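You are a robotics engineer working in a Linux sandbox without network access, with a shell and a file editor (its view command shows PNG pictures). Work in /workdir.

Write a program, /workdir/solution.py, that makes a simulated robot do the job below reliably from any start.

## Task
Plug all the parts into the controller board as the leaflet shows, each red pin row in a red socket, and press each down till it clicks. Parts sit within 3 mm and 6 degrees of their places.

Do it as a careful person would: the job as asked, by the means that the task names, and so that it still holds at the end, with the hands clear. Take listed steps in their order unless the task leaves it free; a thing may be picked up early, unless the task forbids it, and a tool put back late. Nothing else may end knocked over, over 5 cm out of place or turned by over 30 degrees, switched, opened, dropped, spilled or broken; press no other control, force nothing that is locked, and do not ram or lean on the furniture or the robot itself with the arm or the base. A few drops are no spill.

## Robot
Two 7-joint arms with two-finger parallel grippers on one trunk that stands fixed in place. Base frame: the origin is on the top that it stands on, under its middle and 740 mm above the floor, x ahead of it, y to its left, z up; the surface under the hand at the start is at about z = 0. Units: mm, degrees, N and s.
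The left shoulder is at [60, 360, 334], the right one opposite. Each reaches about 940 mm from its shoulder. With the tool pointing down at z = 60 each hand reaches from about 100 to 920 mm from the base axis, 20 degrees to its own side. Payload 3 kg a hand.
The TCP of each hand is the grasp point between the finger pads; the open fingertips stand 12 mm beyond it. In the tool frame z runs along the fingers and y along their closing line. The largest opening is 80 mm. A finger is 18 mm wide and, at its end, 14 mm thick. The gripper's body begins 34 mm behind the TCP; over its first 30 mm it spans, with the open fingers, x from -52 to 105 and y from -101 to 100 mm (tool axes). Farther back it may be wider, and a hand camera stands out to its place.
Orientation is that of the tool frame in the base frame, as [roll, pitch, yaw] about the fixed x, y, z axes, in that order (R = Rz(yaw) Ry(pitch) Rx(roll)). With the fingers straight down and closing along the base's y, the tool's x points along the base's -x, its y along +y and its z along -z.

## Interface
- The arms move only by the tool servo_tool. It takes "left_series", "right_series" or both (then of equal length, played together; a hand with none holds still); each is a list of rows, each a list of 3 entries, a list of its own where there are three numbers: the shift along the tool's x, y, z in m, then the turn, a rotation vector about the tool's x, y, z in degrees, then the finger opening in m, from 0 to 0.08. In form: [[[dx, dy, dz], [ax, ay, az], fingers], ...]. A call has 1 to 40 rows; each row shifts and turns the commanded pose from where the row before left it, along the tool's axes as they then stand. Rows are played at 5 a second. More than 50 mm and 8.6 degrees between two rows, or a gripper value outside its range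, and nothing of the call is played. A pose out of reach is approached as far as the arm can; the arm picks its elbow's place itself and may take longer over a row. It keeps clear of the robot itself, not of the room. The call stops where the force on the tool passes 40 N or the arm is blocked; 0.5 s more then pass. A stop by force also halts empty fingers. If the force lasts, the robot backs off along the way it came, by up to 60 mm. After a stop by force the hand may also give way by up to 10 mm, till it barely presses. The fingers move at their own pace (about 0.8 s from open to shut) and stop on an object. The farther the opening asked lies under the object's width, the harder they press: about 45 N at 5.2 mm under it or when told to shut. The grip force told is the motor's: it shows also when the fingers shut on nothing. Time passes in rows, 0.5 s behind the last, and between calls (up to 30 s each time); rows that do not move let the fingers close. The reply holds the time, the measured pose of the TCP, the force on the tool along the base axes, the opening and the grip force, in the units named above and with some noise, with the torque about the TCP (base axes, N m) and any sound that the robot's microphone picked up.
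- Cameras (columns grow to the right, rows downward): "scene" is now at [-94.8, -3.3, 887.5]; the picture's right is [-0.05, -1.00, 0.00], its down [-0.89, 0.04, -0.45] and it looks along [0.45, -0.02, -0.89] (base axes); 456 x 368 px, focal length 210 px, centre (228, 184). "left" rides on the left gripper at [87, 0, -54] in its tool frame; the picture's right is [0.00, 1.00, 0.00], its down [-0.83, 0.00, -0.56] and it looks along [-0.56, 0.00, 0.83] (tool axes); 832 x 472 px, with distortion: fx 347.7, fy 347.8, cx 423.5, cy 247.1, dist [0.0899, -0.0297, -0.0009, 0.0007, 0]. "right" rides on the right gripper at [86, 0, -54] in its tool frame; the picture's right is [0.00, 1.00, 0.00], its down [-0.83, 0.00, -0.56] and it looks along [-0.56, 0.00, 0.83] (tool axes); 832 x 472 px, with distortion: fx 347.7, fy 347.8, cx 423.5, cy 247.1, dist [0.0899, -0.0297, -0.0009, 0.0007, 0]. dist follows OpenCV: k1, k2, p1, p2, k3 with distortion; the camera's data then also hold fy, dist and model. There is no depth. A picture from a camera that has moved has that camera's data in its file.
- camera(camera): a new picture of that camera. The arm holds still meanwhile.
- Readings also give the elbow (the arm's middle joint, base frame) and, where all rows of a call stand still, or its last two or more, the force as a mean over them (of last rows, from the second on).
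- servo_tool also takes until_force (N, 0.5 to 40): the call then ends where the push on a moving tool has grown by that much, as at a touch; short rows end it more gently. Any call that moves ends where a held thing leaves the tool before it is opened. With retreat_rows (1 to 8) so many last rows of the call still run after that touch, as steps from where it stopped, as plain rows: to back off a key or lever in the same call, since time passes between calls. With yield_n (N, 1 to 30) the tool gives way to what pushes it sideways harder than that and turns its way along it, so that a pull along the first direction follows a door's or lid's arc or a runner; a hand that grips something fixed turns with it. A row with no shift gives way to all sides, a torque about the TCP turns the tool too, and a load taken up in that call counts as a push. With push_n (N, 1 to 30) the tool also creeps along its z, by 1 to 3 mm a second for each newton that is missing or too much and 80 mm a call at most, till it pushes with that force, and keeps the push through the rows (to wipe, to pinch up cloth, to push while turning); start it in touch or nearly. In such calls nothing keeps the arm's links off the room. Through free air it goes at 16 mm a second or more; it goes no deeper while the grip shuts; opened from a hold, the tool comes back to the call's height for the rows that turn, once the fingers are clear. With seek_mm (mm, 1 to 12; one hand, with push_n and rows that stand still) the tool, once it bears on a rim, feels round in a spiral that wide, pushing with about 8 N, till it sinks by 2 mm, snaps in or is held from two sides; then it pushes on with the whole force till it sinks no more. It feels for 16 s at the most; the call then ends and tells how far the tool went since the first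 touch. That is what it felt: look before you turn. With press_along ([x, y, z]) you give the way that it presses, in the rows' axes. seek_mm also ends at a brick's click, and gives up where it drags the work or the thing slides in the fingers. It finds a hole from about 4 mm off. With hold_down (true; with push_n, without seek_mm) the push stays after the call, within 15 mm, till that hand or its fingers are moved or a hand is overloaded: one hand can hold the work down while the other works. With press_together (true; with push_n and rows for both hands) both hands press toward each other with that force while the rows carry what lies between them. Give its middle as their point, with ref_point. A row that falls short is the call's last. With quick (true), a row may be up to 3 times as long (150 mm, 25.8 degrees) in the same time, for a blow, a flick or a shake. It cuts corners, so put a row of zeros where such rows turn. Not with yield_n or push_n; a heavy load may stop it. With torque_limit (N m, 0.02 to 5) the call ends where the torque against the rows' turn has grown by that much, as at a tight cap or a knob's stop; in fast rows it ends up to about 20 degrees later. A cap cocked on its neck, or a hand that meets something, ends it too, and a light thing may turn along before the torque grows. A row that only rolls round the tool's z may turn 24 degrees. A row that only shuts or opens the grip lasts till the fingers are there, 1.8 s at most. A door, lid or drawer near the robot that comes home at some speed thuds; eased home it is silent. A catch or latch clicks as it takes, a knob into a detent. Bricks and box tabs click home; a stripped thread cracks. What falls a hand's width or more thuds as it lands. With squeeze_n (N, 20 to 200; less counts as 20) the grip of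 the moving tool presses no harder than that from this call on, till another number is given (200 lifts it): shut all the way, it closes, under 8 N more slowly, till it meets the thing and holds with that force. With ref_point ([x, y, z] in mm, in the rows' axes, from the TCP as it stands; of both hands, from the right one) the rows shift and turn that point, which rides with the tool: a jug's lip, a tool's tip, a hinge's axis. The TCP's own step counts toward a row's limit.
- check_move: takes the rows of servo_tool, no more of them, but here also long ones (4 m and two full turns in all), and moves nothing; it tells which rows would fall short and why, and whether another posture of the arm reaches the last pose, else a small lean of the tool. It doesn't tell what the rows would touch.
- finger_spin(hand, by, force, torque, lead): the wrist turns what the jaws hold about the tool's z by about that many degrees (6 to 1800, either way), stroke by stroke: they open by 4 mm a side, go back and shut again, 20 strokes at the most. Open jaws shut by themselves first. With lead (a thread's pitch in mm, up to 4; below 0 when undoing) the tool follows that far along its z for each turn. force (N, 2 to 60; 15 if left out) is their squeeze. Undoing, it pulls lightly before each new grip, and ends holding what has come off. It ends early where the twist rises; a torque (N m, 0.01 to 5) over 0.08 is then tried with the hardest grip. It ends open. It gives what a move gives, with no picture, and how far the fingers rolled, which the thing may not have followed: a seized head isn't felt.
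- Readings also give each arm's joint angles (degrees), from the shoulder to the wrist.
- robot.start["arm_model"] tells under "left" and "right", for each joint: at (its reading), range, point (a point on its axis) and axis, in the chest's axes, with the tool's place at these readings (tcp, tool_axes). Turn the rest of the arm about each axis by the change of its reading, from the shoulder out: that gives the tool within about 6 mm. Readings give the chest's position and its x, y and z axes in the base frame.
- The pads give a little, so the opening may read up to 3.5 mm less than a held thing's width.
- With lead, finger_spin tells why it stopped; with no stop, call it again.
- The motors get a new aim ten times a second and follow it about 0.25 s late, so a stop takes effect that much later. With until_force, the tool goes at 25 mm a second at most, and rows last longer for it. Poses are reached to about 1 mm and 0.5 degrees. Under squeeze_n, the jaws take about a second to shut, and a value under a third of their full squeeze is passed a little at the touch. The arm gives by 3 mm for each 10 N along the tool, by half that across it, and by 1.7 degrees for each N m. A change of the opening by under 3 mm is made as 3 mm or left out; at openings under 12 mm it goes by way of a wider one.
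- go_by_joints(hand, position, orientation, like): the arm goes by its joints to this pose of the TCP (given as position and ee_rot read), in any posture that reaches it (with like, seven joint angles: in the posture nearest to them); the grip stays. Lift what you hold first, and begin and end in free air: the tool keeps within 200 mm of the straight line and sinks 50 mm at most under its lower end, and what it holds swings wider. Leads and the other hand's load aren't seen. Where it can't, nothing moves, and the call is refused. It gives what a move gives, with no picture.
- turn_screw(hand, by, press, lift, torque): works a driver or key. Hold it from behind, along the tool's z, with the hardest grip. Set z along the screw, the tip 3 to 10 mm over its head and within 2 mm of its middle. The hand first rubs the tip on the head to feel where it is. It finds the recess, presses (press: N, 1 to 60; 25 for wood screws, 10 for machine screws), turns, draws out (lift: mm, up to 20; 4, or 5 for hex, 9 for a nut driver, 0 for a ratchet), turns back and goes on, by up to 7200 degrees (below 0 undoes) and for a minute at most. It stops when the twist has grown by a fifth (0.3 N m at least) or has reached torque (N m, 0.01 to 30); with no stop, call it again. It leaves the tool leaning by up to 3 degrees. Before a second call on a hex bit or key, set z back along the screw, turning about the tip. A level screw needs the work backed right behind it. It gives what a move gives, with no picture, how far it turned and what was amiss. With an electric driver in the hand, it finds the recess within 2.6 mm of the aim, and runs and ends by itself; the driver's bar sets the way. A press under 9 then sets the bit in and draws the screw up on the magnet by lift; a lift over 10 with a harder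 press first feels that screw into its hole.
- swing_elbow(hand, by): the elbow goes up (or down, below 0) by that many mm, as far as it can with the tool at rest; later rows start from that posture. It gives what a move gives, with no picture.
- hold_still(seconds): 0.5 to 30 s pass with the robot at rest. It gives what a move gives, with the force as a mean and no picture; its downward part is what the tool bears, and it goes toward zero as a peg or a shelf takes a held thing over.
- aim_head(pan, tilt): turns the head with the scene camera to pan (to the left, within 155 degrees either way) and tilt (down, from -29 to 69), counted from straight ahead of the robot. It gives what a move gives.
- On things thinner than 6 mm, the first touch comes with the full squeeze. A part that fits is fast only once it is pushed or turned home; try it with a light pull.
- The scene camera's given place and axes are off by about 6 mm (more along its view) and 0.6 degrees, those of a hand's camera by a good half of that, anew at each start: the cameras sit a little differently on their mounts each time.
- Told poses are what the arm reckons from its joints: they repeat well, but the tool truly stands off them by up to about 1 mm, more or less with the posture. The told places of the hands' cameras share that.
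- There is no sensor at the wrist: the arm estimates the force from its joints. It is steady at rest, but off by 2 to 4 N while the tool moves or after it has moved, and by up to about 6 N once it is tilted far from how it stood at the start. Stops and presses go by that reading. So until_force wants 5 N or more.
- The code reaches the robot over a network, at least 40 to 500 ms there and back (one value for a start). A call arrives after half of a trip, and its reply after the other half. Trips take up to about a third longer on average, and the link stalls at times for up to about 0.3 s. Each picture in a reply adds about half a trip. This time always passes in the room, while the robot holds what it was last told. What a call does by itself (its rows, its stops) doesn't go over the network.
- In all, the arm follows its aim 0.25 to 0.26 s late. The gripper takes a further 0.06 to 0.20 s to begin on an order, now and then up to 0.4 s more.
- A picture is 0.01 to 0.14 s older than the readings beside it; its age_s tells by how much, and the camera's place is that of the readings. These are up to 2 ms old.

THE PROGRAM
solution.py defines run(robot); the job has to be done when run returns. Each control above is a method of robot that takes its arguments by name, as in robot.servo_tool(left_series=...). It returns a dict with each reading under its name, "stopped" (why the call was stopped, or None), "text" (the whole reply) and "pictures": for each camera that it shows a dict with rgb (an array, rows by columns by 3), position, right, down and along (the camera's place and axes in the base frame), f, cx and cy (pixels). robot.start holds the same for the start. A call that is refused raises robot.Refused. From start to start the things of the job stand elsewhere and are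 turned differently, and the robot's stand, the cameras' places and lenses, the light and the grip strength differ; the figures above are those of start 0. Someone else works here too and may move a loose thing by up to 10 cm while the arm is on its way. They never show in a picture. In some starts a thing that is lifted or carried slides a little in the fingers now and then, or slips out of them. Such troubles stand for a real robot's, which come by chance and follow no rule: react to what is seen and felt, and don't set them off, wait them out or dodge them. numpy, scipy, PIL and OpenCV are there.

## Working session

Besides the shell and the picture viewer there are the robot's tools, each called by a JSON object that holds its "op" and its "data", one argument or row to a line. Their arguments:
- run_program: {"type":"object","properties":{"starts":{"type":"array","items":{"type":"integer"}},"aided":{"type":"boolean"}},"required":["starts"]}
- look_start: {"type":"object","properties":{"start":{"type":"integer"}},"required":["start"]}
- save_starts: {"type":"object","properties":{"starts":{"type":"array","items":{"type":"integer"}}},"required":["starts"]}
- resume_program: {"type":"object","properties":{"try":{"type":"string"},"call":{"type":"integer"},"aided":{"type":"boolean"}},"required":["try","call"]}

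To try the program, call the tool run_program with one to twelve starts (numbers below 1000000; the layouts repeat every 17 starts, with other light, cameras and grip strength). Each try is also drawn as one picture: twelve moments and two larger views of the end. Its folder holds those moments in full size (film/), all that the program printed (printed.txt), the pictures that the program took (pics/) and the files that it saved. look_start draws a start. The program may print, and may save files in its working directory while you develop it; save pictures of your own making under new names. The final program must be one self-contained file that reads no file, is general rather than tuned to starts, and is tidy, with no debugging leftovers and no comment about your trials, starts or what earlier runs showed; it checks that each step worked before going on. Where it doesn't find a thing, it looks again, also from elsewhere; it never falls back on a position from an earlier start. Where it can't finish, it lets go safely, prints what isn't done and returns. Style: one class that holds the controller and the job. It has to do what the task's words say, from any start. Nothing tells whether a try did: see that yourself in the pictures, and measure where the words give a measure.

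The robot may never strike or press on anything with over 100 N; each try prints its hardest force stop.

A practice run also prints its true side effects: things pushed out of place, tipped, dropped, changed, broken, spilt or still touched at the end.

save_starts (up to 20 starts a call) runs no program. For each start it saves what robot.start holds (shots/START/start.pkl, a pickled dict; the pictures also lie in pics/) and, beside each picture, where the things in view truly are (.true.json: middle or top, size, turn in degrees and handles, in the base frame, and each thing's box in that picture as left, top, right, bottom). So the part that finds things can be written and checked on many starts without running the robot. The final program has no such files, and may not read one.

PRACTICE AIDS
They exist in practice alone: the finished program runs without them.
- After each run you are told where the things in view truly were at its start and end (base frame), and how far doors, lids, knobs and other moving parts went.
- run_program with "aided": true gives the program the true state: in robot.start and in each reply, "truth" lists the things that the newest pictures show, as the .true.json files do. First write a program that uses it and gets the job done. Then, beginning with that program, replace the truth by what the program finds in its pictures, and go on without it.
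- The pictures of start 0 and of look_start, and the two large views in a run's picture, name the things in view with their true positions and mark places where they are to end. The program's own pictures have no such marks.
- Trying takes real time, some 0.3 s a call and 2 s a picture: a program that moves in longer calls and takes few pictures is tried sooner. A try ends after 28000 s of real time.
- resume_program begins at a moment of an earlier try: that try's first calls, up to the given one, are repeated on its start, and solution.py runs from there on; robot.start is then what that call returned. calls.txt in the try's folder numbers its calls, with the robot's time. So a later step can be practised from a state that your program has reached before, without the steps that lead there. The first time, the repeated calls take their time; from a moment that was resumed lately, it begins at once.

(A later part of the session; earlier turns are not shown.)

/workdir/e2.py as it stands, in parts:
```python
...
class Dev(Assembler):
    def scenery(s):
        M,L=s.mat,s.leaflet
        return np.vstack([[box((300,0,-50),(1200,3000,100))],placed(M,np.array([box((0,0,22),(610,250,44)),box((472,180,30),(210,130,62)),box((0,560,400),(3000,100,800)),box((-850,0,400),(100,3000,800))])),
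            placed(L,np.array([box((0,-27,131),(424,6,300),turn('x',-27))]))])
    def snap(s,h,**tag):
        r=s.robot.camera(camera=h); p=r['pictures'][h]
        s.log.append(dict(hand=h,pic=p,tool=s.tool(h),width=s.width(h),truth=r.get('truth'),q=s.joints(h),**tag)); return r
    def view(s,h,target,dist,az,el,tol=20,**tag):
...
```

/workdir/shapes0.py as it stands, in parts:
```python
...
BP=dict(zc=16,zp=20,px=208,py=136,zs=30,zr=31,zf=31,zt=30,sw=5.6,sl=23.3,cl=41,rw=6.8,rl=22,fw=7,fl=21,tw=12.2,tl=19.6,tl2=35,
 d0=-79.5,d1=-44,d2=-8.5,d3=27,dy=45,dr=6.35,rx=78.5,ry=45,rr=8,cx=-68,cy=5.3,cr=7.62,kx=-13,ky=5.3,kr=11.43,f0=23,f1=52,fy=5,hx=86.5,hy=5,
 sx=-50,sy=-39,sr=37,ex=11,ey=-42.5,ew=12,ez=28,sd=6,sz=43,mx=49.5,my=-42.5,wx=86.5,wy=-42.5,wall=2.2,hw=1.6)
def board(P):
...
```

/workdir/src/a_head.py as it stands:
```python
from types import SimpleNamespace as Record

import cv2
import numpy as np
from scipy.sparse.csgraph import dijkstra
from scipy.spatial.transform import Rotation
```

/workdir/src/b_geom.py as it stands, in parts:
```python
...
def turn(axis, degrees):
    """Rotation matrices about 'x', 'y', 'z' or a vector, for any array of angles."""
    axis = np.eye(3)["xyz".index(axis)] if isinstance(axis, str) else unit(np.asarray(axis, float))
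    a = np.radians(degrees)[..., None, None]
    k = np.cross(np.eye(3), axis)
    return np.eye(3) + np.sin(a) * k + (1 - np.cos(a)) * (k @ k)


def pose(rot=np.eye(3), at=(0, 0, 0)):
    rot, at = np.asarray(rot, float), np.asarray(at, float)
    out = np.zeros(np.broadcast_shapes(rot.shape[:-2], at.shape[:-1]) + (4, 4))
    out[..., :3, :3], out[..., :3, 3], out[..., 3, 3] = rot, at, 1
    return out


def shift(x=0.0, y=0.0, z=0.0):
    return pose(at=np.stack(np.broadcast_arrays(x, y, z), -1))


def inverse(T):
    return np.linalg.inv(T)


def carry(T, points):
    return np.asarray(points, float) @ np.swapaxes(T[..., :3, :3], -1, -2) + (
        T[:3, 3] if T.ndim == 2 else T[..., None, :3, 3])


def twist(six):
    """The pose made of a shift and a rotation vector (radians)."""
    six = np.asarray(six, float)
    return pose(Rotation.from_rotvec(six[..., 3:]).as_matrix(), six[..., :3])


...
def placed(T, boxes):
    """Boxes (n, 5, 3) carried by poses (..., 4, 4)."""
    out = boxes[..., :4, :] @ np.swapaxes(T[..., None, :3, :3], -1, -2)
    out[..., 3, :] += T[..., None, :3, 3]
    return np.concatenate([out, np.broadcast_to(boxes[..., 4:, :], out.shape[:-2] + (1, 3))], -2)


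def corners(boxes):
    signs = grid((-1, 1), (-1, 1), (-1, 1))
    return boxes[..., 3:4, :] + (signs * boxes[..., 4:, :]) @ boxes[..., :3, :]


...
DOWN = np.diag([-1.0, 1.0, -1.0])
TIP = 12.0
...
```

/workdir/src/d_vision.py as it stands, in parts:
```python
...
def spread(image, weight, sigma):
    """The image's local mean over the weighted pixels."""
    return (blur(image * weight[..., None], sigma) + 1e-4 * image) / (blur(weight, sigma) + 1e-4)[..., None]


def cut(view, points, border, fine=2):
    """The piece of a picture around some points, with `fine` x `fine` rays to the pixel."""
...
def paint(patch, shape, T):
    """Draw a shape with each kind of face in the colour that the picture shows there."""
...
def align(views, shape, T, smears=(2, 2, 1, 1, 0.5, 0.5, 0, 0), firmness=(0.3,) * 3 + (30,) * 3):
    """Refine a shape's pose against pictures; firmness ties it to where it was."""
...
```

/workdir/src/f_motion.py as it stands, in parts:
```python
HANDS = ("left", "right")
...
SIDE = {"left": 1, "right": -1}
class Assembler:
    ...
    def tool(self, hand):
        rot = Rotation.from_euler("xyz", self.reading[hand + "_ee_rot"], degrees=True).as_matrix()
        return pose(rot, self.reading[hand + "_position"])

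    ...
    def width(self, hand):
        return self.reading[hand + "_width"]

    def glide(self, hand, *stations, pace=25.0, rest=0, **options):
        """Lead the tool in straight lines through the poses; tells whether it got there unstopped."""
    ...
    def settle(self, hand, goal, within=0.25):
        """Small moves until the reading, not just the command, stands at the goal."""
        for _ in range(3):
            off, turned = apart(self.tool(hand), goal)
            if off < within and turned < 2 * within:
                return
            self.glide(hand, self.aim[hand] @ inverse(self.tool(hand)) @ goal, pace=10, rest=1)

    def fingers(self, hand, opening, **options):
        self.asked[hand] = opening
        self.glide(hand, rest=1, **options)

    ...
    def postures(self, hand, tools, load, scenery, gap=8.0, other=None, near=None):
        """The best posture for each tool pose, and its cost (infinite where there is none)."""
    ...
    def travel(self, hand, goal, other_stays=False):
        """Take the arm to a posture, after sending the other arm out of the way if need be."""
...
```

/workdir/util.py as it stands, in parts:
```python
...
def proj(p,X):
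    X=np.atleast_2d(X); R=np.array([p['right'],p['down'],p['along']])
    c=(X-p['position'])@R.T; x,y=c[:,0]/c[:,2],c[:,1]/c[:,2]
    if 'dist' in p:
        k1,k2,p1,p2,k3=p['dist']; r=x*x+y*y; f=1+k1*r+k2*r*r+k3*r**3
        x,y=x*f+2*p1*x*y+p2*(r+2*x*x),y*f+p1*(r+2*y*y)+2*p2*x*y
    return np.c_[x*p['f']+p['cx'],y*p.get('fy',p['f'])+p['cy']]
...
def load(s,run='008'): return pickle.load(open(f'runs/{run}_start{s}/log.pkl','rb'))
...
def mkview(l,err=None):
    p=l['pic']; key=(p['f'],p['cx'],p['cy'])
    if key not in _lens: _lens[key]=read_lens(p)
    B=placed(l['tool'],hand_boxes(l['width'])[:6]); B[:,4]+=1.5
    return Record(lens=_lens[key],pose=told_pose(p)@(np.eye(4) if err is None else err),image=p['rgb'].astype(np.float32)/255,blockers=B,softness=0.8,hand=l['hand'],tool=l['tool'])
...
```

```bash
cd /workdir; cat shapes0.py util.py t1.py e2.py
```

```text
def shape_of(*pieces):
    boxes,mat,group=[],[],[]
    for g,(m,size,xs,ys,z0,z1) in enumerate(pieces):
        for x,y in grid(np.atleast_1d(xs),np.atleast_1d(ys)):
            if np.isscalar(size):
                new=[box((x,y,(z0+z1)/2),(size*np.cos(np.pi/16),size*np.sin(np.pi/16),z1-z0),turn('z',a)) for a in np.arange(0,180,22.5)]
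            else: new=[box((x,y,(z0+z1)/2),(*size,z1-z0))]
            boxes+=new; mat+=[m]*len(new); group+=[g]*len(new)
    return Record(boxes=np.array(boxes),mat=mat,group=np.array(group))
def row(n,pitch=2.54): return (np.arange(n)-(n-1)/2)*pitch
BP=dict(zc=16,zp=20,px=208,py=136,zs=30,zr=31,zf=31,zt=30,sw=5.6,sl=23.3,cl=41,rw=6.8,rl=22,fw=7,fl=21,tw=12.2,tl=19.6,tl2=35,
 d0=-79.5,d1=-44,d2=-8.5,d3=27,dy=45,dr=6.35,rx=78.5,ry=45,rr=8,cx=-68,cy=5.3,cr=7.62,kx=-13,ky=5.3,kr=11.43,f0=23,f1=52,fy=5,hx=86.5,hy=5,
 sx=-50,sy=-39,sr=37,ex=11,ey=-42.5,ew=12,ez=28,sd=6,sz=43,mx=49.5,my=-42.5,wx=86.5,wy=-42.5,wall=2.2,hw=1.6)
def board(P):
    p=Record(**P); L=[('tan',(220,148),0,0,10,p.zc),('pcb',(p.px,p.py),0,0,p.zp-1.6,p.zp)]
    def strip(m,x,y,w,l,z,n=0):
        L.append((m,(w,l),x,y,p.zp,z))
        if n and w<l: L.append(('black',(p.hw,p.hw),x,y+row(n),z-1,z+.02))
        elif n: L.append(('black',(p.hw,p.hw),x+row(n),y,z-1,z+.02))
        else: L.append(('black',(1.8,l-4),x,y,z-1,z+.02))
    for x,y,r in [(d,p.dy,p.dr) for d in (p.d0,p.d1,p.d2,p.d3)]+[(p.kx,p.ky,p.kr),(p.sx,p.sy,p.sr)]:
        strip('red',x-r,y,p.sw,p.sl,p.zs,8); strip('black',x+r,y,p.sw,p.sl,p.zs,8)
    strip('red',p.cx,p.cy+p.cr,p.cl,p.sw,p.zs,15); strip('black',p.cx,p.cy-p.cr,p.cl,p.sw,p.zs,15)
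    for s in (-1,1): strip('black',p.rx+s*p.rr,p.ry,p.rw,p.rl,p.zr)
    strip('red',p.f0,p.fy,p.fw,p.fl,p.zf); strip('blue',p.f1,p.fy,p.fw,p.fl,p.zf)
    for x,y,l in ((p.hx,p.hy,p.tl),(p.wx,p.wy,p.tl),(p.mx,p.my,p.tl2)):
        L.append(('green',(l,p.wall),x,y+row(2,p.tw-p.wall),p.zp,p.zt)); L.append(('green',(p.wall,p.tw-.02),x+row(2,l-p.wall+.02),y,p.zp,p.zt))
    L.append(('metal',(p.ew,p.ew),p.ex,p.ey,p.zp,p.ez)); L.append(('metal',p.sd,p.ex,p.ey,p.ez,p.sz))
    return shape_of(*L)
import numpy as np,cv2,pickle
def proj(p,X):
    X=np.atleast_2d(X); R=np.array([p['right'],p['down'],p['along']])
    c=(X-p['position'])@R.T; x,y=c[:,0]/c[:,2],c[:,1]/c[:,2]
    if 'dist' in p:
        k1,k2,p1,p2,k3=p['dist']; r=x*x+y*y; f=1+k1*r+k2*r*r+k3*r**3
        x,y=x*f+2*p1*x*y+p2*(r+2*x*x),y*f+p1*(r+2*y*y)+2*p2*x*y
    return np.c_[x*p['f']+p['cx'],y*p.get('fy',p['f'])+p['cy']]
def grid(ims,n):
    ims=list(ims)
    while len(ims)%n: ims.append(ims[0]*0)
    return np.vstack([np.hstack(ims[i:i+n]) for i in range(0,len(ims),n)])
exec(open('src/a_head.py').read()+open('src/b_geom.py').read())
def load(s,run='008'): return pickle.load(open(f'runs/{run}_start{s}/log.pkl','rb'))
def rect(p,M,z,x0,x1,y0,y1,res=6,lines=10):
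    u=np.arange(x0,x1,1/res); v=np.arange(y1,y0,-1/res); U,V=np.meshgrid(u,v)
    uv=proj(p,carry(M,np.stack([U,V,U*0+z],-1).reshape(-1,3))).reshape(U.shape+(2,)).astype(np.float32)
    im=cv2.remap(p['rgb'],uv[...,0],uv[...,1],cv2.INTER_CUBIC)[...,::-1].copy()
    im=(255*(im/255.)**.65).astype(np.uint8)
    if lines:
        for g in range(-400,401,lines):
            x=int((g-x0)*res); y=int((y1-g)*res)
            cv2.line(im,(x,0),(x,8),(0,255,255),1); cv2.line(im,(0,y),(8,y),(0,255,255),1)
            cv2.putText(im,str(g),(x-8,20),0,.35,(0,255,255)); cv2.putText(im,str(g),(10,y+3),0,.35,(0,255,255))
            for k in range(-400,401,lines): cv2.circle(im,(x,int((y1-k)*res)),1,(255,255,255),-1)
    return im
exec(open('src/d_vision.py').read()); exec(open('shapes0.py').read())
_lens={}
def mkview(l,err=None):
    p=l['pic']; key=(p['f'],p['cx'],p['cy'])
    if key not in _lens: _lens[key]=read_lens(p)
    B=placed(l['tool'],hand_boxes(l['width'])[:6]); B[:,4]+=1.5
    return Record(lens=_lens[key],pose=told_pose(p)@(np.eye(4) if err is None else err),image=p['rgb'].astype(np.float32)/255,blockers=B,softness=0.8,hand=l['hand'],tool=l['tool'])
def show(v,shape,T,zoom=3,side=True,size=None):
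    p=cut(v,corners(placed(T,shape.boxes)),10)
    if p is None: return np.zeros((size,size*(1+side),3),np.uint8)
    a=paint(p,shape,T)
    ims=[p.image,a.drawn*(0.6+0.4*a.usable[...,None])]
    if size:
        n=max(p.image.shape[:2]); zoom=size/n
        ims=[cv2.copyMakeBorder(i.astype(np.float32),0,n-i.shape[0],0,n-i.shape[1],0) for i in ims]
    ims=[cv2.resize(i.astype(np.float32),None,fx=zoom,fy=zoom,interpolation=cv2.INTER_CUBIC) if not size else cv2.resize(i,(size,size),interpolation=cv2.INTER_CUBIC) for i in ims]
    if not side:
        q=cut(v,corners(placed(T,shape.boxes)),10,fine=int(np.ceil(zoom))); d,f=draw(q,placed(T,shape.boxes))
        lab=np.where((f>=0)&(d<q.hidden),shape.group[f//3]*3+f%3+1,0).astype(np.float32)
        lab=cv2.resize(lab,None,fx=zoom/q.fine,fy=zoom/q.fine,interpolation=cv2.INTER_NEAREST)
        e=(np.diff(lab,axis=0)[:,1:]!=0)|(np.diff(lab,axis=1)[1:]!=0); e=e[:ims[0].shape[0],:ims[0].shape[1]]
        w=ims[0][:e.shape[0],:e.shape[1]]; w[e]=w[e]*.5+np.array([0,.5,.5]); ims=ims[:1]
    return (np.clip(np.hstack(ims),0,1)**.75*255).astype(np.uint8)[::-1,::-1,::-1].copy()
from util import *
import time
D=load(12); M=D['mat']; S=board(BP); out=[]
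for l in D['log']:
    if l['kind']!='board': continue
    v=mkview(l); t=time.time()
    T,H=align([v],S,M,(4,4,3,3,2,2,1,1,.5,0,0))
    print(l['hand'],np.round(untwist(inverse(M)@T)*[1,1,1,57,57,57],2),round(time.time()-t,1))
    out.append(show(v,S,T,side=False,size=900))
cv2.imwrite('pics/m1.png',np.hstack([out[0][300:],out[4][300:]]))
import pickle,time
def told_pose(p):
    u,_,v=np.linalg.svd(np.array([p['right'],p['down'],p['along']]).T); return pose(u@v,p['position'])
class Dev(Assembler):
    def scenery(s):
        M,L=s.mat,s.leaflet
        return np.vstack([[box((300,0,-50),(1200,3000,100))],placed(M,np.array([box((0,0,22),(610,250,44)),box((472,180,30),(210,130,62)),box((0,560,400),(3000,100,800)),box((-850,0,400),(100,3000,800))])),
            placed(L,np.array([box((0,-27,131),(424,6,300),turn('x',-27))]))])
    def snap(s,h,**tag):
        r=s.robot.camera(camera=h); p=r['pictures'][h]
        s.log.append(dict(hand=h,pic=p,tool=s.tool(h),width=s.width(h),truth=r.get('truth'),q=s.joints(h),**tag)); return r
    def view(s,h,target,dist,az,el,tol=20,**tag):
        G=grid(az+np.array([-tol,0,tol]),np.unique(np.minimum(el+np.array([0,10]),90)),(-30,0,30),(dist,dist+25))
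        Rc=turn('z',G[:,0])@turn('y',G[:,1]-90)@np.array([[0,1,0],[1,0,0],[0,0,-1.]]).T@turn('z',G[:,2])
        T=pose(Rc,np.array(target)-Rc[:,:,2]*G[:,3:])@inverse(s.mount[h])
        q,c=s.postures(h,T,s.load(h),s.scenery(),gap=10)
        c=c+np.abs(G[:,0]-az)/15+(G[:,1]-el)/8+np.abs(G[:,2])/20+(G[:,3]-dist)/10
        k=np.argmin(c)
        if c[k]>16: print('no view',h,target,az,el,c[k]); return
        t=s.reading['time']
        if not s.travel(h,q[k]): print('no way',h,np.round(s.joints(h)),np.round(q[k]),s.reading['stopped']); return
        if np.abs(s.joints(h)-q[k]).max()>5: print('other posture',np.round(q[k]),s.joints(h))
        return s.snap(h,target=target,**tag)
def run(robot):
    s=Dev(robot); s.log=[]; t0=time.time()
    tr=robot.start['truth']; N={t['name']:t for t in tr}
    L=N['controller leaflet']; s.leaflet=pose(turn('z',L['yaw']),L['centre'][:2]+[0])
    if 'yellow duster' in N: c=np.array(N['yellow duster']['centre'])+[-180,472,0]
    else: c=np.array(N['controller board']['centre'])
    s.mat=M=pose(turn('z',-90),[c[0],c[1],0])
    for h in HANDS:
        s.fingers(h,0)
    for h in HANDS:
        sd=SIDE[h]
        s.view(h,carry(M,(-230*sd,70,10)),290,0,85,kind='survey')
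        s.view(h,carry(M,(-230*sd,-50,10)),290,-60*sd,85,kind='survey')
        s.view(h,carry(M,(0,0,25)),230,0,75,kind='board')
        s.view(h,carry(M,(0,0,25)),230,-90*sd,55,kind='board')
        s.view(h,carry(M,(0,0,25)),230,-170*sd,75,kind='board')
    tr=[t for t in s.log[-1]['truth'] if max(t.get('size',[999]))<90]
    print(len(tr),'parts',s.reading['time'])
    rng=np.random.default_rng(int(robot.start['left_position'][0]*10))
    tr=[t for t in tr if t['tilt']>0 and rng.random()<(0.5 if t['tilt'] in (105,87) else 1) or rng.random()<0.25]
    for h in HANDS:
        sd=SIDE[h]
        for az,el in ((0,75),(-70*sd,55)):
            for t in sorted(tr,key=lambda t:t['centre'][0]*(1 if az else -1)):
                if (t['centre'][1]>c[1])!=(h=='left'): continue
                a=az if t['centre'][0]>330 else az-60*sd
                s.view(h,t['centre'],150,a,el,kind='part',name=t['name'])
        s.travel(h,s.rest_posture(h))
    print(len(s.log),s.reading['time'],time.time()-t0)
    pickle.dump(dict(log=s.log,mat=M,leaflet=s.leaflet,start=robot.start),open('log.pkl','wb'))
```

View /workdir/pics/m1.png

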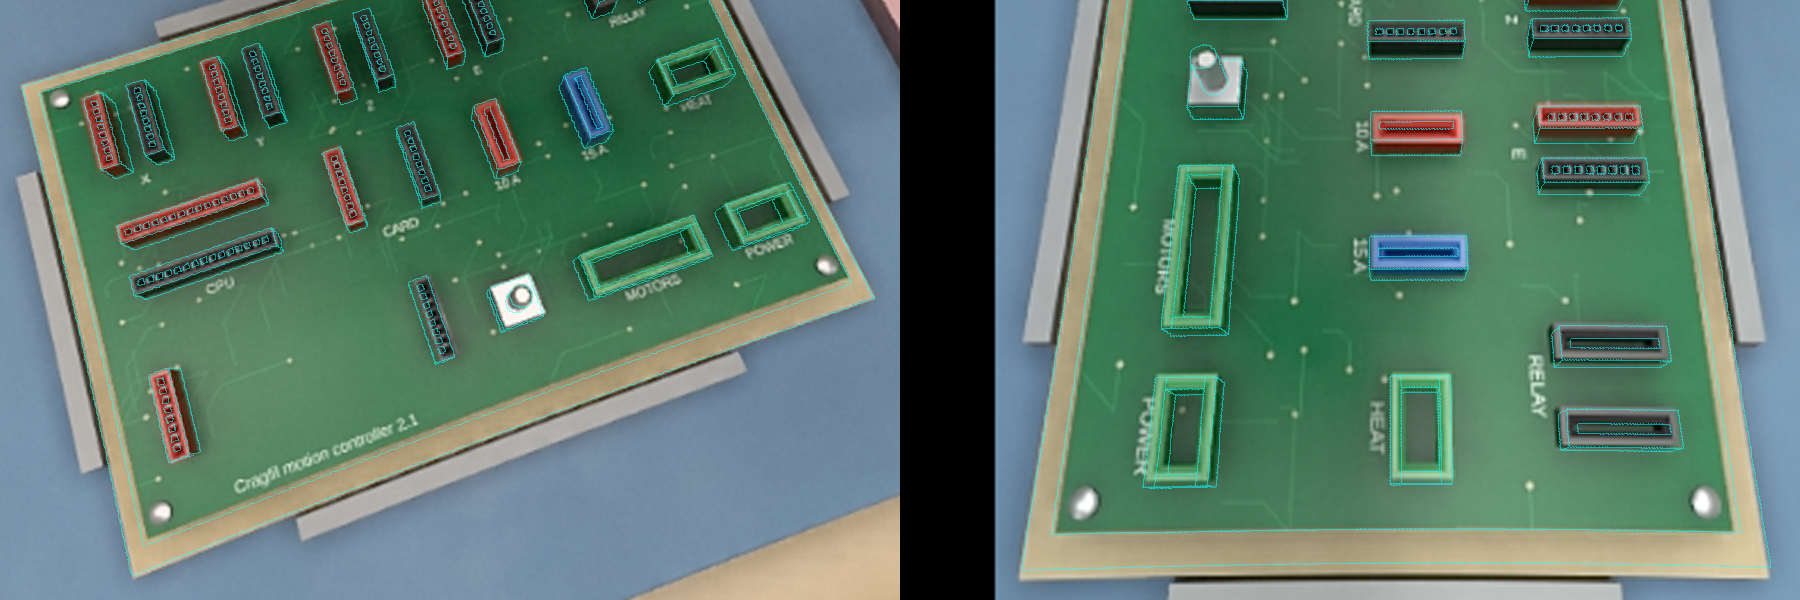

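```bash
cd /workdir; ls pics runs shots/0; python3 -c "
import pickle,json
for s in (0,12):
    D=pickle.load(open(f'runs/008_start{s}/log.pkl','rb'))
    print(s,len(D['log']))
    for t in D['log'][-1]['truth']: print('  ',t)
"
```

```text
pics:
a0.png
a1.png
a10.png
a11.png
a12.png
a2.png
a3.png
a4.png
a5.png
a6.png
a7.png
a8.png
a9.png
all.png
m1.png
m2.png

runs:
002_start1
003_start0
004_start0
005_start1
006_start0
006_start13
006_start16
007_start1
008_start0
008_start1
008_start12
008_start13
008_start14
008_start4
008_start8
008_start9

shots/0:
pics
start.pkl
0 22
   {'name': 'stepper driver', 'centre': [492.0, 163.0, 7.0], 'size': [15.0, 20.0, 22.0], 'yaw': 45.0, 'tilt': 105, 'foot_top_z': [-3.0, 18.0]}
   {'name': 'stepper driver', 'centre': [434.0, 61.0, 17.0], 'size': [15.0, 20.0, 22.0], 'yaw': -82.0, 'tilt': 105, 'foot_top_z': [7.0, 28.0]}
   {'name': 'processor module', 'centre': [303.0, 268.0, 20.0], 'size': [44.0, 18.0, 14.0], 'yaw': -90.0, 'tilt': 0, 'foot_top_z': [13.0, 27.0]}
   {'name': 'display module', 'centre': [247.0, 262.0, 22.0], 'size': [80.0, 36.0, 18.0], 'yaw': -90.0, 'tilt': 0, 'foot_top_z': [13.0, 30.0]}
   {'name': 'heater relay', 'centre': [478.0, -93.0, 13.0], 'size': [26.0, 26.0, 32.0], 'yaw': -171.0, 'tilt': 90, 'foot_top_z': [0.0, 26.0]}
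   {'name': 'red fuse', 'centre': [425.0, -102.0, 12.0], 'size': [6.0, 19.0, 19.0], 'yaw': -87.0, 'tilt': 87, 'foot_top_z': [9.0, 16.0]}
   {'name': 'blue fuse', 'centre': [395.0, -95.0, 12.0], 'size': [6.0, 19.0, 19.0], 'yaw': 157.0, 'tilt': 87, 'foot_top_z': [9.0, 16.0]}
   {'name': 'long terminal plug', 'centre': [198.0, -121.0, 13.0], 'size': [30.0, 13.0, 20.0], 'yaw': -6.0, 'tilt': 90, 'foot_top_z': [0.0, 25.0]}
   {'name': 'controller board', 'centre': [333.0, 40.0, 27.0], 'size': [220.0, 148.0, 33.0], 'yaw': -90.0, 'tilt': 0, 'foot_top_z': [10.0, 43.0]}
   {'name': 'controller kit board', 'centre': [333.0, 40.0, 10.0], 'size': [610.0, 250.0, 19.0], 'yaw': -90.0, 'tilt': 0, 'foot_top_z': [0.0, 19.0]}
   {'name': 'controller leaflet', 'centre': [612.0, 46.0, 133.0], 'size': [420.0, 193.0, 265.0], 'yaw': -89.0, 'tilt': 0, 'foot_top_z': [0.0, 265.0]}
   {'name': 'yellow duster', 'centre': [513.0, -432.0, 23.0], 'corners': [[450.0, -371.0, 2.0], [526.0, -525.0, 6.0], [570.0, -520.0, 35.0], [515.0, -330.0, 12.0]], 'top_z': 62.0, 'own_corners': [[556.0, -410.0, 1.0], [473.0, -333.0, 1.0], [529.0, -382.0, 31.0], [515.0, -518.0, 1.0]], 'lies_open': 0.21}
12 19
   {'name': 'stepper driver', 'centre': [411.0, 240.0, 24.0], 'size': [15.0, 20.0, 22.0], 'yaw': -90.0, 'tilt': 0, 'foot_top_z': [13.0, 35.0]}
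   {'name': 'stepper driver', 'centre': [468.0, 205.0, 11.0], 'size': [15.0, 20.0, 22.0], 'yaw': -173.0, 'tilt': 113, 'foot_top_z': [-5.0, 27.0]}
   {'name': 'display module', 'centre': [247.0, 262.0, 22.0], 'size': [80.0, 36.0, 18.0], 'yaw': -90.0, 'tilt': 0, 'foot_top_z': [13.0, 30.0]}
   {'name': 'heater relay', 'centre': [415.0, -150.0, 28.0], 'size': [26.0, 26.0, 32.0], 'yaw': -90.0, 'tilt': 0, 'foot_top_z': [12.0, 44.0]}
   {'name': 'red fuse', 'centre': [448.0, -89.0, 12.0], 'size': [6.0, 19.0, 19.0], 'yaw': -105.0, 'tilt': 87, 'foot_top_z': [9.0, 16.0]}
   {'name': 'blue fuse', 'centre': [355.0, -182.0, 22.0], 'size': [6.0, 19.0, 19.0], 'yaw': -90.0, 'tilt': 0, 'foot_top_z': [13.0, 32.0]}
   {'name': 'controller board', 'centre': [333.0, 40.0, 27.0], 'size': [220.0, 148.0, 33.0], 'yaw': -90.0, 'tilt': 0, 'foot_top_z': [10.0, 43.0]}
   {'name': 'controller kit board', 'centre': [333.0, 40.0, 10.0], 'size': [610.0, 250.0, 19.0], 'yaw': -90.0, 'tilt': 0, 'foot_top_z': [0.0, 19.0]}
   {'name': 'controller leaflet', 'centre': [618.0, 50.0, 133.0], 'size': [420.0, 193.0, 265.0], 'yaw': -91.0, 'tilt': 0, 'foot_top_z': [0.0, 265.0]}
   {'name': 'yellow duster', 'centre': [513.0, -432.0, 23.0], 'corners': [[450.0, -371.0, 2.0], [526.0, -525.0, 6.0], [570.0, -520.0, 35.0], [515.0, -330.0, 12.0]], 'top_z': 62.0, 'own_corners': [[556.0, -410.0, 1.0], [473.0, -333.0, 1.0], [529.0, -382.0, 31.0], [515.0, -518.0, 1.0]], 'lies_open': 0.21}
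```

```bash
cd /workdir; python3 - <<'E'
from util import *
import pickle
L=pickle.load(open('runs/004_start0/log.pkl','rb'))
print(type(L),len(L))
for i,l in enumerate(L):
    print(i,[k for k in l.keys()][:30] if i==0 else '', list(l.get('pictures',{}).keys()))
E
ls runs/004_start0 runs/004_start0/pics | head -50
```

```text
<class 'list'> 13
0 ['stopped', 'text', 'time', 'left_position', 'left_ee_rot', 'left_force', 'left_torque', 'left_width', 'left_grasp_force', 'left_joint angles', 'left_elbow', 'right_position', 'right_ee_rot', 'right_force', 'right_torque', 'right_width', 'right_grasp_force', 'right_joint angles', 'right_elbow', "left joints allow a turn about the tool's z of", 'chest position', 'chest axes', 'head pan, tilt', 'truth', 'pictures', 'taken'] ['left']
1  ['left']
2  ['left']
3  ['left']
4  ['left']
5  ['left']
6  ['left']
7  ['left']
8  ['left']
9  ['left']
10  ['left']
11  ['left']
12  ['right']
runs/004_start0:
calls.txt
film
film.png
log.pkl
pics
printed.txt
solution.py

runs/004_start0/pics:
000_left.json
000_left.png
000_right.json
000_right.png
000_scene.json
000_scene.png
005_left.json
005_left.png
007_left.json
007_left.png
009_left.json
009_left.png
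012_left.json
012_left.png
014_left.json
014_left.png
016_left.json
016_left.png
018_left.json
018_left.png
021_left.json
021_left.png
023_left.json
023_left.png
025_left.json
025_left.png
027_left.json
027_left.png
030_left.json
030_left.png
033_right.json
033_right.png
```

View /workdir/start0/pics/000_scene.png

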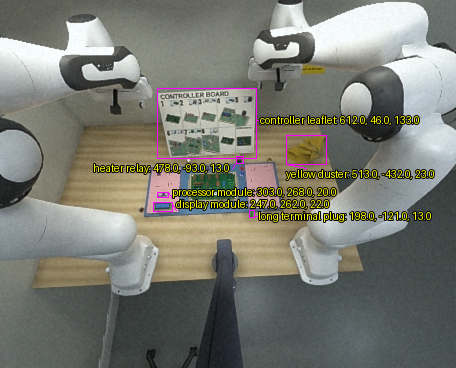

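```bash
cd /workdir; sed -i 's/^def grid(ims,n):/def mont(ims,n):/' util.py; python3 - <<'E'
from util import *
ims=[]
for s in (0,1,4,8,9,12,13,14):
    D=load(s)
    for i,l in enumerate(D['log']):
        if l['kind']!='part': continue
        p=l['pic']; u,v=proj(p,np.array(l['target'],float))[0]
        r=70 if 'display' not in l['name'] and 'processor' not in l['name'] else 110
        r=45 if r==70 else r
        im=cv2.getRectSubPix(p['rgb'],(2*r,2*r),(float(u),float(v)))
        im=cv2.resize(im,(180,180),interpolation=cv2.INTER_CUBIC)[::-1,::-1,::-1].copy()
        cv2.putText(im,f'{s}.{i}',(2,12),0,.45,(0,255,255))
        ims.append((l['name'],im))
ims.sort(key=lambda a:a[0])
print(len(ims))
cv2.imwrite('pics/m1.png',mont([a[1] for a in ims],11))
E
```

```text
94
```

View /workdir/pics/m1.png

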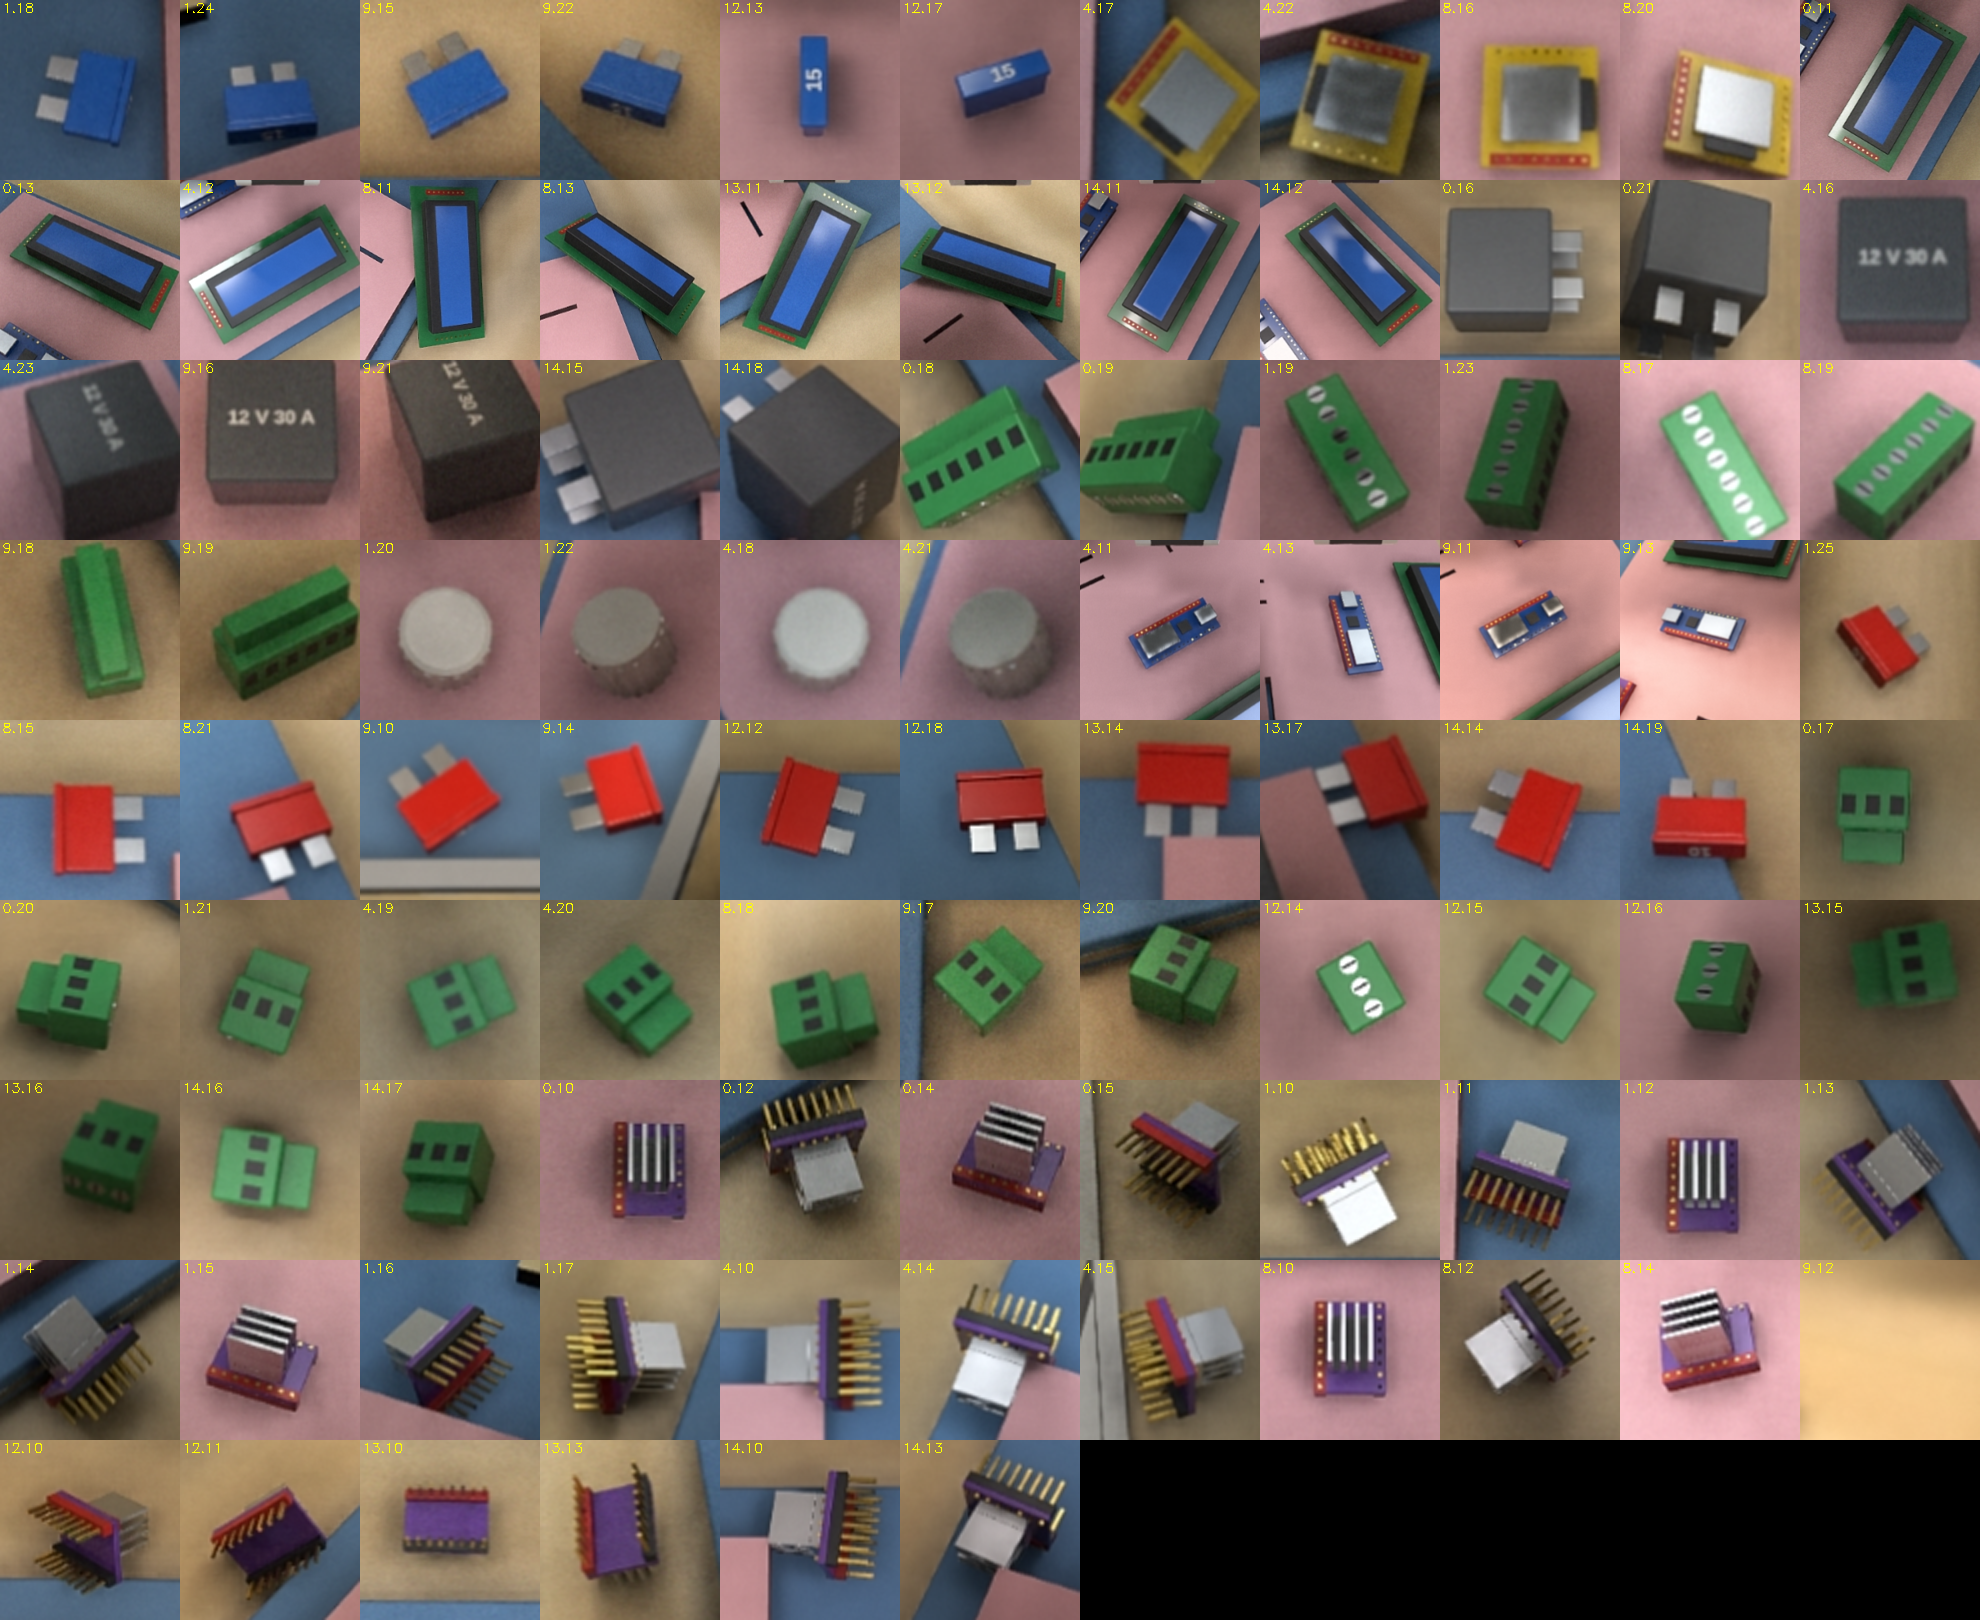

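```bash
cd /workdir; cat > fit.py <<'E'
from util import *
import time,multiprocessing as mp
def _one(a):
    gi,P,free,step,smears,fine=a; G=_groups[gi]; make=_make; S=make(P)
    T,_=align(G.views,S,G.T,smears,firmness=(0.01,)*3+(1,)*3)
    n=len(free); A=np.zeros((n+6,n+6)); b=np.zeros(n+6); cost=0; cnt=0
    Sp=[make({**P,k:P[k]+step}) for k in free]; Sm=[make({**P,k:P[k]-step}) for k in free] if fine>2 else None
    rad=np.linalg.norm(corners(S.boxes).reshape(-1,3),axis=1).max()
    for v in G.views:
        p=cut(v,corners(placed(T,S.boxes)),8,fine=fine)
        if p is None: continue
        art=paint(p,S,T); use=art.usable; uf=use.astype(np.float32)
        hp=lambda m:(m-spread(m.astype(np.float32),uf,4))[use]
        miss=hp(p.image-art.drawn)
        slope=np.linalg.norm(np.stack(np.gradient(art.drawn,axis=(1,0)),-1)[use],axis=(1,2))
        w=1/((0.02+0.6*slope)**2+(miss**2).sum(1)); J=[]
        for k in range(6):
            d=np.zeros(6); d[k]=step if k<3 else step/rad*1.5
            J.append(hp(paint(p,S,T@twist(d)).drawn-paint(p,S,T@twist(-d)).drawn)/(2*d[k]))
        for k in range(n):
            J.append(hp(paint(p,Sp[k],T).drawn-paint(p,Sm[k],T).drawn)/(2*step) if Sm else hp(paint(p,Sp[k],T).drawn-art.drawn)/step)
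        J=np.stack(J,-1).astype(np.float32); Jw=(J*w[:,None,None].astype(np.float32)).reshape(-1,n+6)
        A+=Jw.T@J.reshape(-1,n+6); b+=Jw.T@miss.ravel(); cost+=(w*(miss**2).sum(1)).sum(); cnt+=len(w)
    K=A[6:,:6]@np.linalg.inv(A[:6,:6]+1e-3*np.eye(6))
    return T,A[6:,6:]-K@A[:6,6:],b[6:]-K@b[:6],cost/max(cnt,1)
def fit(make,P,free,groups,iters=4,step=0.25,smears=(0.5,0,0),fine=3,gain=1.3,log=print):
    global _groups,_make; _groups,_make=groups,make; P=dict(P)
    for it in range(iters):
        with mp.Pool(2) as pool: R=pool.map(_one,[(i,P,free,step,smears,fine) for i in range(len(groups))],1)
        for G,r in zip(groups,R): G.T=r[0]; G.cost=r[3]
        H=sum(r[1] for r in R)+3*np.eye(len(free)); d=np.clip(gain*np.linalg.solve(H,sum(r[2] for r in R)),-.8,.8)
        for k,x in zip(free,d): P[k]=round(float(P[k]+x),2)
        log(it,round(np.mean([r[3] for r in R]),4),'max step',round(np.abs(d).max(),2))
    sd=np.sqrt(np.diag(np.linalg.inv(H)))
    log(' '.join(f'{k}={P[k]}({s:.2f})' for k,s in zip(free,sd)))
    return P
E
cat > fb.py <<'E'
from fit import *
cv2.setNumThreads(1)
groups=[]
for s,ks in ((12,(0,1,4)),(1,(2,3,5)),(8,(0,4)),(14,(1,3)),(9,(1,5)),(4,(0,4))):
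    D=load(s); B=[l for l in D['log'] if l['kind']=='board']
    for k in ks:
        if k>=len(B): continue
        v=mkview(B[k]); T,_=align([v],board(BP),D['mat'],(4,4,3,3,2,2,1,1)); groups.append(Record(views=[v],T=T))
free=[k for k in BP if k not in('zp',)]
P=BP
for r in range(5):
    P=fit(board,P,free,groups,1,step=0.3,fine=2,log=lambda *a:print(*a,flush=True))
    pickle.dump(P,open('bp.pkl','wb'))
E
OMP_NUM_THREADS=1 OPENBLAS_NUM_THREADS=1 nohup python3 fb.py > fb.log 2>&1 &
python3 - <<'E'
import pickle,glob,json
for s in range(17):
    D=pickle.load(open(f'/workdir/shots/{s}/start.pkl','rb'))
    T=[]
    for f in glob.glob(f'/workdir/shots/{s}/pics/*.true.json'):
        j=json.load(open(f)); j=j if isinstance(j,list) else j.get('things',j)
        for t in j:
            k=(t['name'],tuple(t['centre']))
            if k not in [a[0] for a in T]: T.append((k,t))
    print(s,len(T),[ (t['name'].split()[0][:5],t.get('tilt')) for k,t in T if max(t.get('size',[999]))<90])
E
```

```text
0 7 [('stepp', 105), ('proce', 0), ('displ', 0), ('heate', 90), ('long', 90)]
1 10 [('stepp', 105), ('proce', 0), ('card', 72), ('displ', 0), ('heate', 0), ('red', 87)]
2 6 [('proce', 0), ('displ', 0), ('heate', 68)]
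3 7 [('card', 0), ('displ', 0), ('heate', 90)]
4 11 [('stepp', 109), ('stepp', 105), ('stepp', 134), ('stepp', 105), ('proce', 0), ('displ', 0), ('heate', 0)]
5 10 [('stepp', 105), ('stepp', 105), ('proce', 0), ('card', 0), ('displ', 0), ('heate', 90), ('long', 0)]
6 5 [('stepp', 105), ('proce', 0), ('displ', 0), ('heate', 0)]
7 7 [('displ', 0), ('heate', 0), ('red', 87)]
8 9 [('stepp', 105), ('proce', 0), ('displ', 20), ('heate', 0), ('long', 0)]
9 11 [('stepp', 105), ('stepp', 105), ('stepp', 0), ('proce', 0), ('displ', 0), ('heate', 0), ('red', 87), ('blue', 87)]
10 12 [('stepp', 180), ('stepp', 105), ('proce', 0), ('card', 26), ('displ', 0), ('heate', 0), ('red', 87), ('long', 0)]
11 10 [('stepp', 0), ('stepp', 105), ('card', 26), ('displ', 0), ('heate', 90), ('blue', 87)]
12 9 [('stepp', 109), ('stepp', 0), ('stepp', 113), ('displ', 0), ('heate', 0), ('red', 87)]
13 11 [('stepp', 180), ('stepp', 62), ('proce', 0), ('card', 0), ('displ', 17), ('heate', 0), ('red', 90)]
14 7 [('card', 0), ('heate', 90), ('red', 87), ('blue', 87), ('short', 90)]
15 12 [('stepp', 105), ('stepp', 105), ('stepp', 105), ('proce', 0), ('card', 26), ('displ', 0), ('heate', 90), ('blue', 87)]
16 12 [('stepp', 0), ('stepp', 90), ('proce', 0), ('card', 180), ('displ', 44), ('heate', 0), ('red', 87), ('blue', 87)]
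```

```bash
cd /workdir; cat > build.py <<'E'
import sys
parts=sys.argv[1:]
src=''
for p in parts:
    src+=open(p).read().rstrip('\n')+'\n\n\n'
open('solution.py','w').write(src.rstrip('\n')+'\n')
compile(src,'solution.py','exec')
E
python3 - <<'E'
e2=open('/workdir/e2.py').read()
head=e2[:e2.index('def run(robot)')]
open('/workdir/e3.py','w').write(head+'''
SPEC={'stepper driver':(6,90,9,4.8,[(-79.5,45),(-44,45),(-8.5,45),(27,45)]),
 'card':(6,0,24,.8,[(-13,5.3)]),'processor':(6,0,18,.8,[(-68,5.3)]),'display':(6,0,36,.8,[(-50,-39)]),
 'heater relay':(7,0,26,9,[(78.5,45)]),'red fuse':(6.5,90,6,1.5,[(23,5)]),'blue fuse':(6.5,90,6,1.5,[(52,5)]),
 'short':(7,0,13,2,[(86.5,5),(86.5,-42.5)]),'long':(7,0,13,2,[(49.5,-42.5)]),'knob':(0,90,19,3,[(11,-42.5)])}
def run(robot):
    s=Dev(robot); s.log=[]; t0=time.time(); out=open('dbg.txt','w')
    def note(*a): print(*a,file=out,flush=True)
    tr=robot.start['truth']; N={t['name']:t for t in tr}
    L=N['controller leaflet']; s.leaflet=pose(turn('z',L['yaw']),L['centre'][:2]+[0])
    c=np.array(N['yellow duster']['centre'])+[-180,472,0] if 'yellow duster' in N else np.array(N['controller board']['centre'])
    s.mat=M=pose(turn('z',-90),[c[0],c[1],0])
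    for h in HANDS:
        sd=SIDE[h]; s.fingers(h,0)
        s.view(h,carry(M,(-230*sd,50,10)),250,0,85,kind='survey')
        s.view(h,carry(M,(-230*sd,-50,10)),250,-60*sd,85,kind='survey')
    tr=s.log[-1]['truth']; B=[t for t in tr if t['name']=='controller board'][0]
    s.mat=M=pose(turn('z',B['yaw']),B['centre'][:2]+[0])
    tr=[t for t in tr if max(t.get('size',[999]))<90]
    for t in tr: note(t)
    k=int(robot.start['left_position'][0]*10+robot.start['right_position'][1]*10)
    off=np.array(OFF)
    def rep(tag,h,goal):
        r=s.reading; d=(inverse(M)@s.tool(h))[:3,3]-(inverse(M)@goal)[:3,3]
        txt=[l for l in r['text'].split('\\n') if not l.startswith(('left_','right_','chest','head','time','left j','right j','truth'))]
        note(f'  {tag} t={r["time"]:.1f} d={np.round(d,1)} F={r[h+"_force"]} w={s.width(h)} g={r[h+"_grasp_force"]} stop={r["stopped"]} {txt}'[:600])
    for key,(pin,ax,w,tip,places) in SPEC.items():
        for t in tr:
            if key not in t['name'] or t['tilt']>1: continue
            h='left' if t['centre'][1]>c[1] else 'right'
            P=pose(turn('z',t['yaw']),t['centre'][:2]+[t['foot_top_z'][0]+pin])
            xy=places.pop(0); S=M@shift(xy[0],xy[1],30.5 if key!='knob' else 31)
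            G=np.array([pose(turn('z',ax+a)@DOWN,(0,0,tip+TIP)) for a in (0,180)])
            q1,c1=s.postures(h,shift(z=70)@P@G,s.load(h,w+12),s.scenery())
            q2,c2=s.postures(h,shift(z=50)@S@G,s.load(h,w+12),s.scenery())
            i=np.argmin(c1+c2); note(t['name'],h,np.round(c1,1),np.round(c2,1))
            if not np.isfinite(c1[i]+c2[i]): continue
            G=G[i]; s.fingers(h,w+12)
            if not s.travel(h,q1[i]): note('no way'); continue
            s.glide(h,shift(z=25)@P@G); s.snap(h,kind='pre',name=t['name'],P=P)
            s.glide(h,P@G,pace=8); s.settle(h,P@G); rep('down',h,P@G)
            s.fingers(h,0); rep('shut',h,P@G)
            s.glide(h,shift(z=12)@P@G,pace=3); rep('lift',h,P@G)
            s.glide(h,shift(z=70)@P@G); s.snap(h,kind='held',name=t['name'],G=G)
            q2,c2=s.postures(h,(shift(z=50)@S@G)[None],s.load(h),s.scenery())
            if not s.travel(h,q2[0]): note('no way 2'); continue
            A=M@shift(*off)@inverse(M)@S@G
            s.glide(h,shift(z=16 if key=='knob' else 11)@A); s.settle(h,shift(z=16 if key=='knob' else 11)@A); s.snap(h,kind='over',name=t['name'],G=G,S=S); rep('over',h,S@G)
            s.glide(h,shift(z=-3)@A,pace=1.5,until_force=6); rep('touch',h,S@G)
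            s.snap(h,kind='touch',name=t['name'],G=G,S=S)
            d=(s.tool(h)-S@G)[2,3]
            if d>4.5:
                s.glide(h,rest=10,push_n=25,seek_mm=3); rep('seek',h,S@G)
            for n in (12,20,30):
                s.glide(h,rest=6,push_n=n); rep(f'push{n}',h,S@G)
                if 'click' in s.reading['text']: break
            s.snap(h,kind='pushed',name=t['name'],G=G,S=S)
            s.fingers(h,w+7); rep('open',h,S@G)
            s.glide(h,shift(z=50)@s.tool(h)); r=s.snap(h,kind='after',name=t['name'],G=G,S=S)
            for u in r['truth']:
                if u['name']==t['name'] and np.linalg.norm(np.array(u['centre'][:2])-S[:2,3])<20: note('  ->',u,np.round(S[:3,3],1))
    print(len(s.log),s.reading['time'],time.time()-t0)
    pickle.dump(dict(log=s.log,mat=M,leaflet=s.leaflet,start=robot.start),open('log.pkl','wb'))
OFF=(0,0,0)
''')
E
python3 build.py src/a_head.py src/b_geom.py src/d_vision.py src/f_motion.py e3.py; cat fb.log
```

```text
0 0.4743 max step 0.66
zc=16.11(0.01) px=207.86(0.01) py=135.34(0.01) zs=30.04(0.01) zr=30.6(0.02) zf=30.67(0.01) zt=29.89(0.01) sw=5.5(0.01) sl=23.29(0.01) cl=41.14(0.03) rw=6.77(0.02) rl=22.02(0.03) fw=7.11(0.01) fl=21.0(0.02) tw=12.19(0.01) tl=19.53(0.02) tl2=34.82(0.02) d0=-79.64(0.01) d1=-44.07(0.01) d2=-8.54(0.01) d3=27.03(0.01) dy=45.04(0.01) dr=6.47(0.00) rx=78.52(0.01) ry=45.04(0.02) rr=8.08(0.01) cx=-67.84(0.01) cy=5.42(0.01) cr=7.73(0.01) kx=-12.92(0.01) ky=5.29(0.01) kr=11.53(0.01) f0=23.37(0.01) f1=52.01(0.01) fy=5.16(0.01) hx=86.42(0.01) hy=5.03(0.01) sx=-49.92(0.01) sy=-39.17(0.01) sr=37.21(0.01) ex=11.21(0.01) ey=-42.41(0.01) ew=11.9(0.01) ez=28.63(0.03) sd=5.79(0.03) sz=42.64(0.06) mx=49.57(0.01) my=-42.49(0.01) wx=86.48(0.01) wy=-42.45(0.01) wall=2.2(0.01) hw=2.01(0.01)
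```

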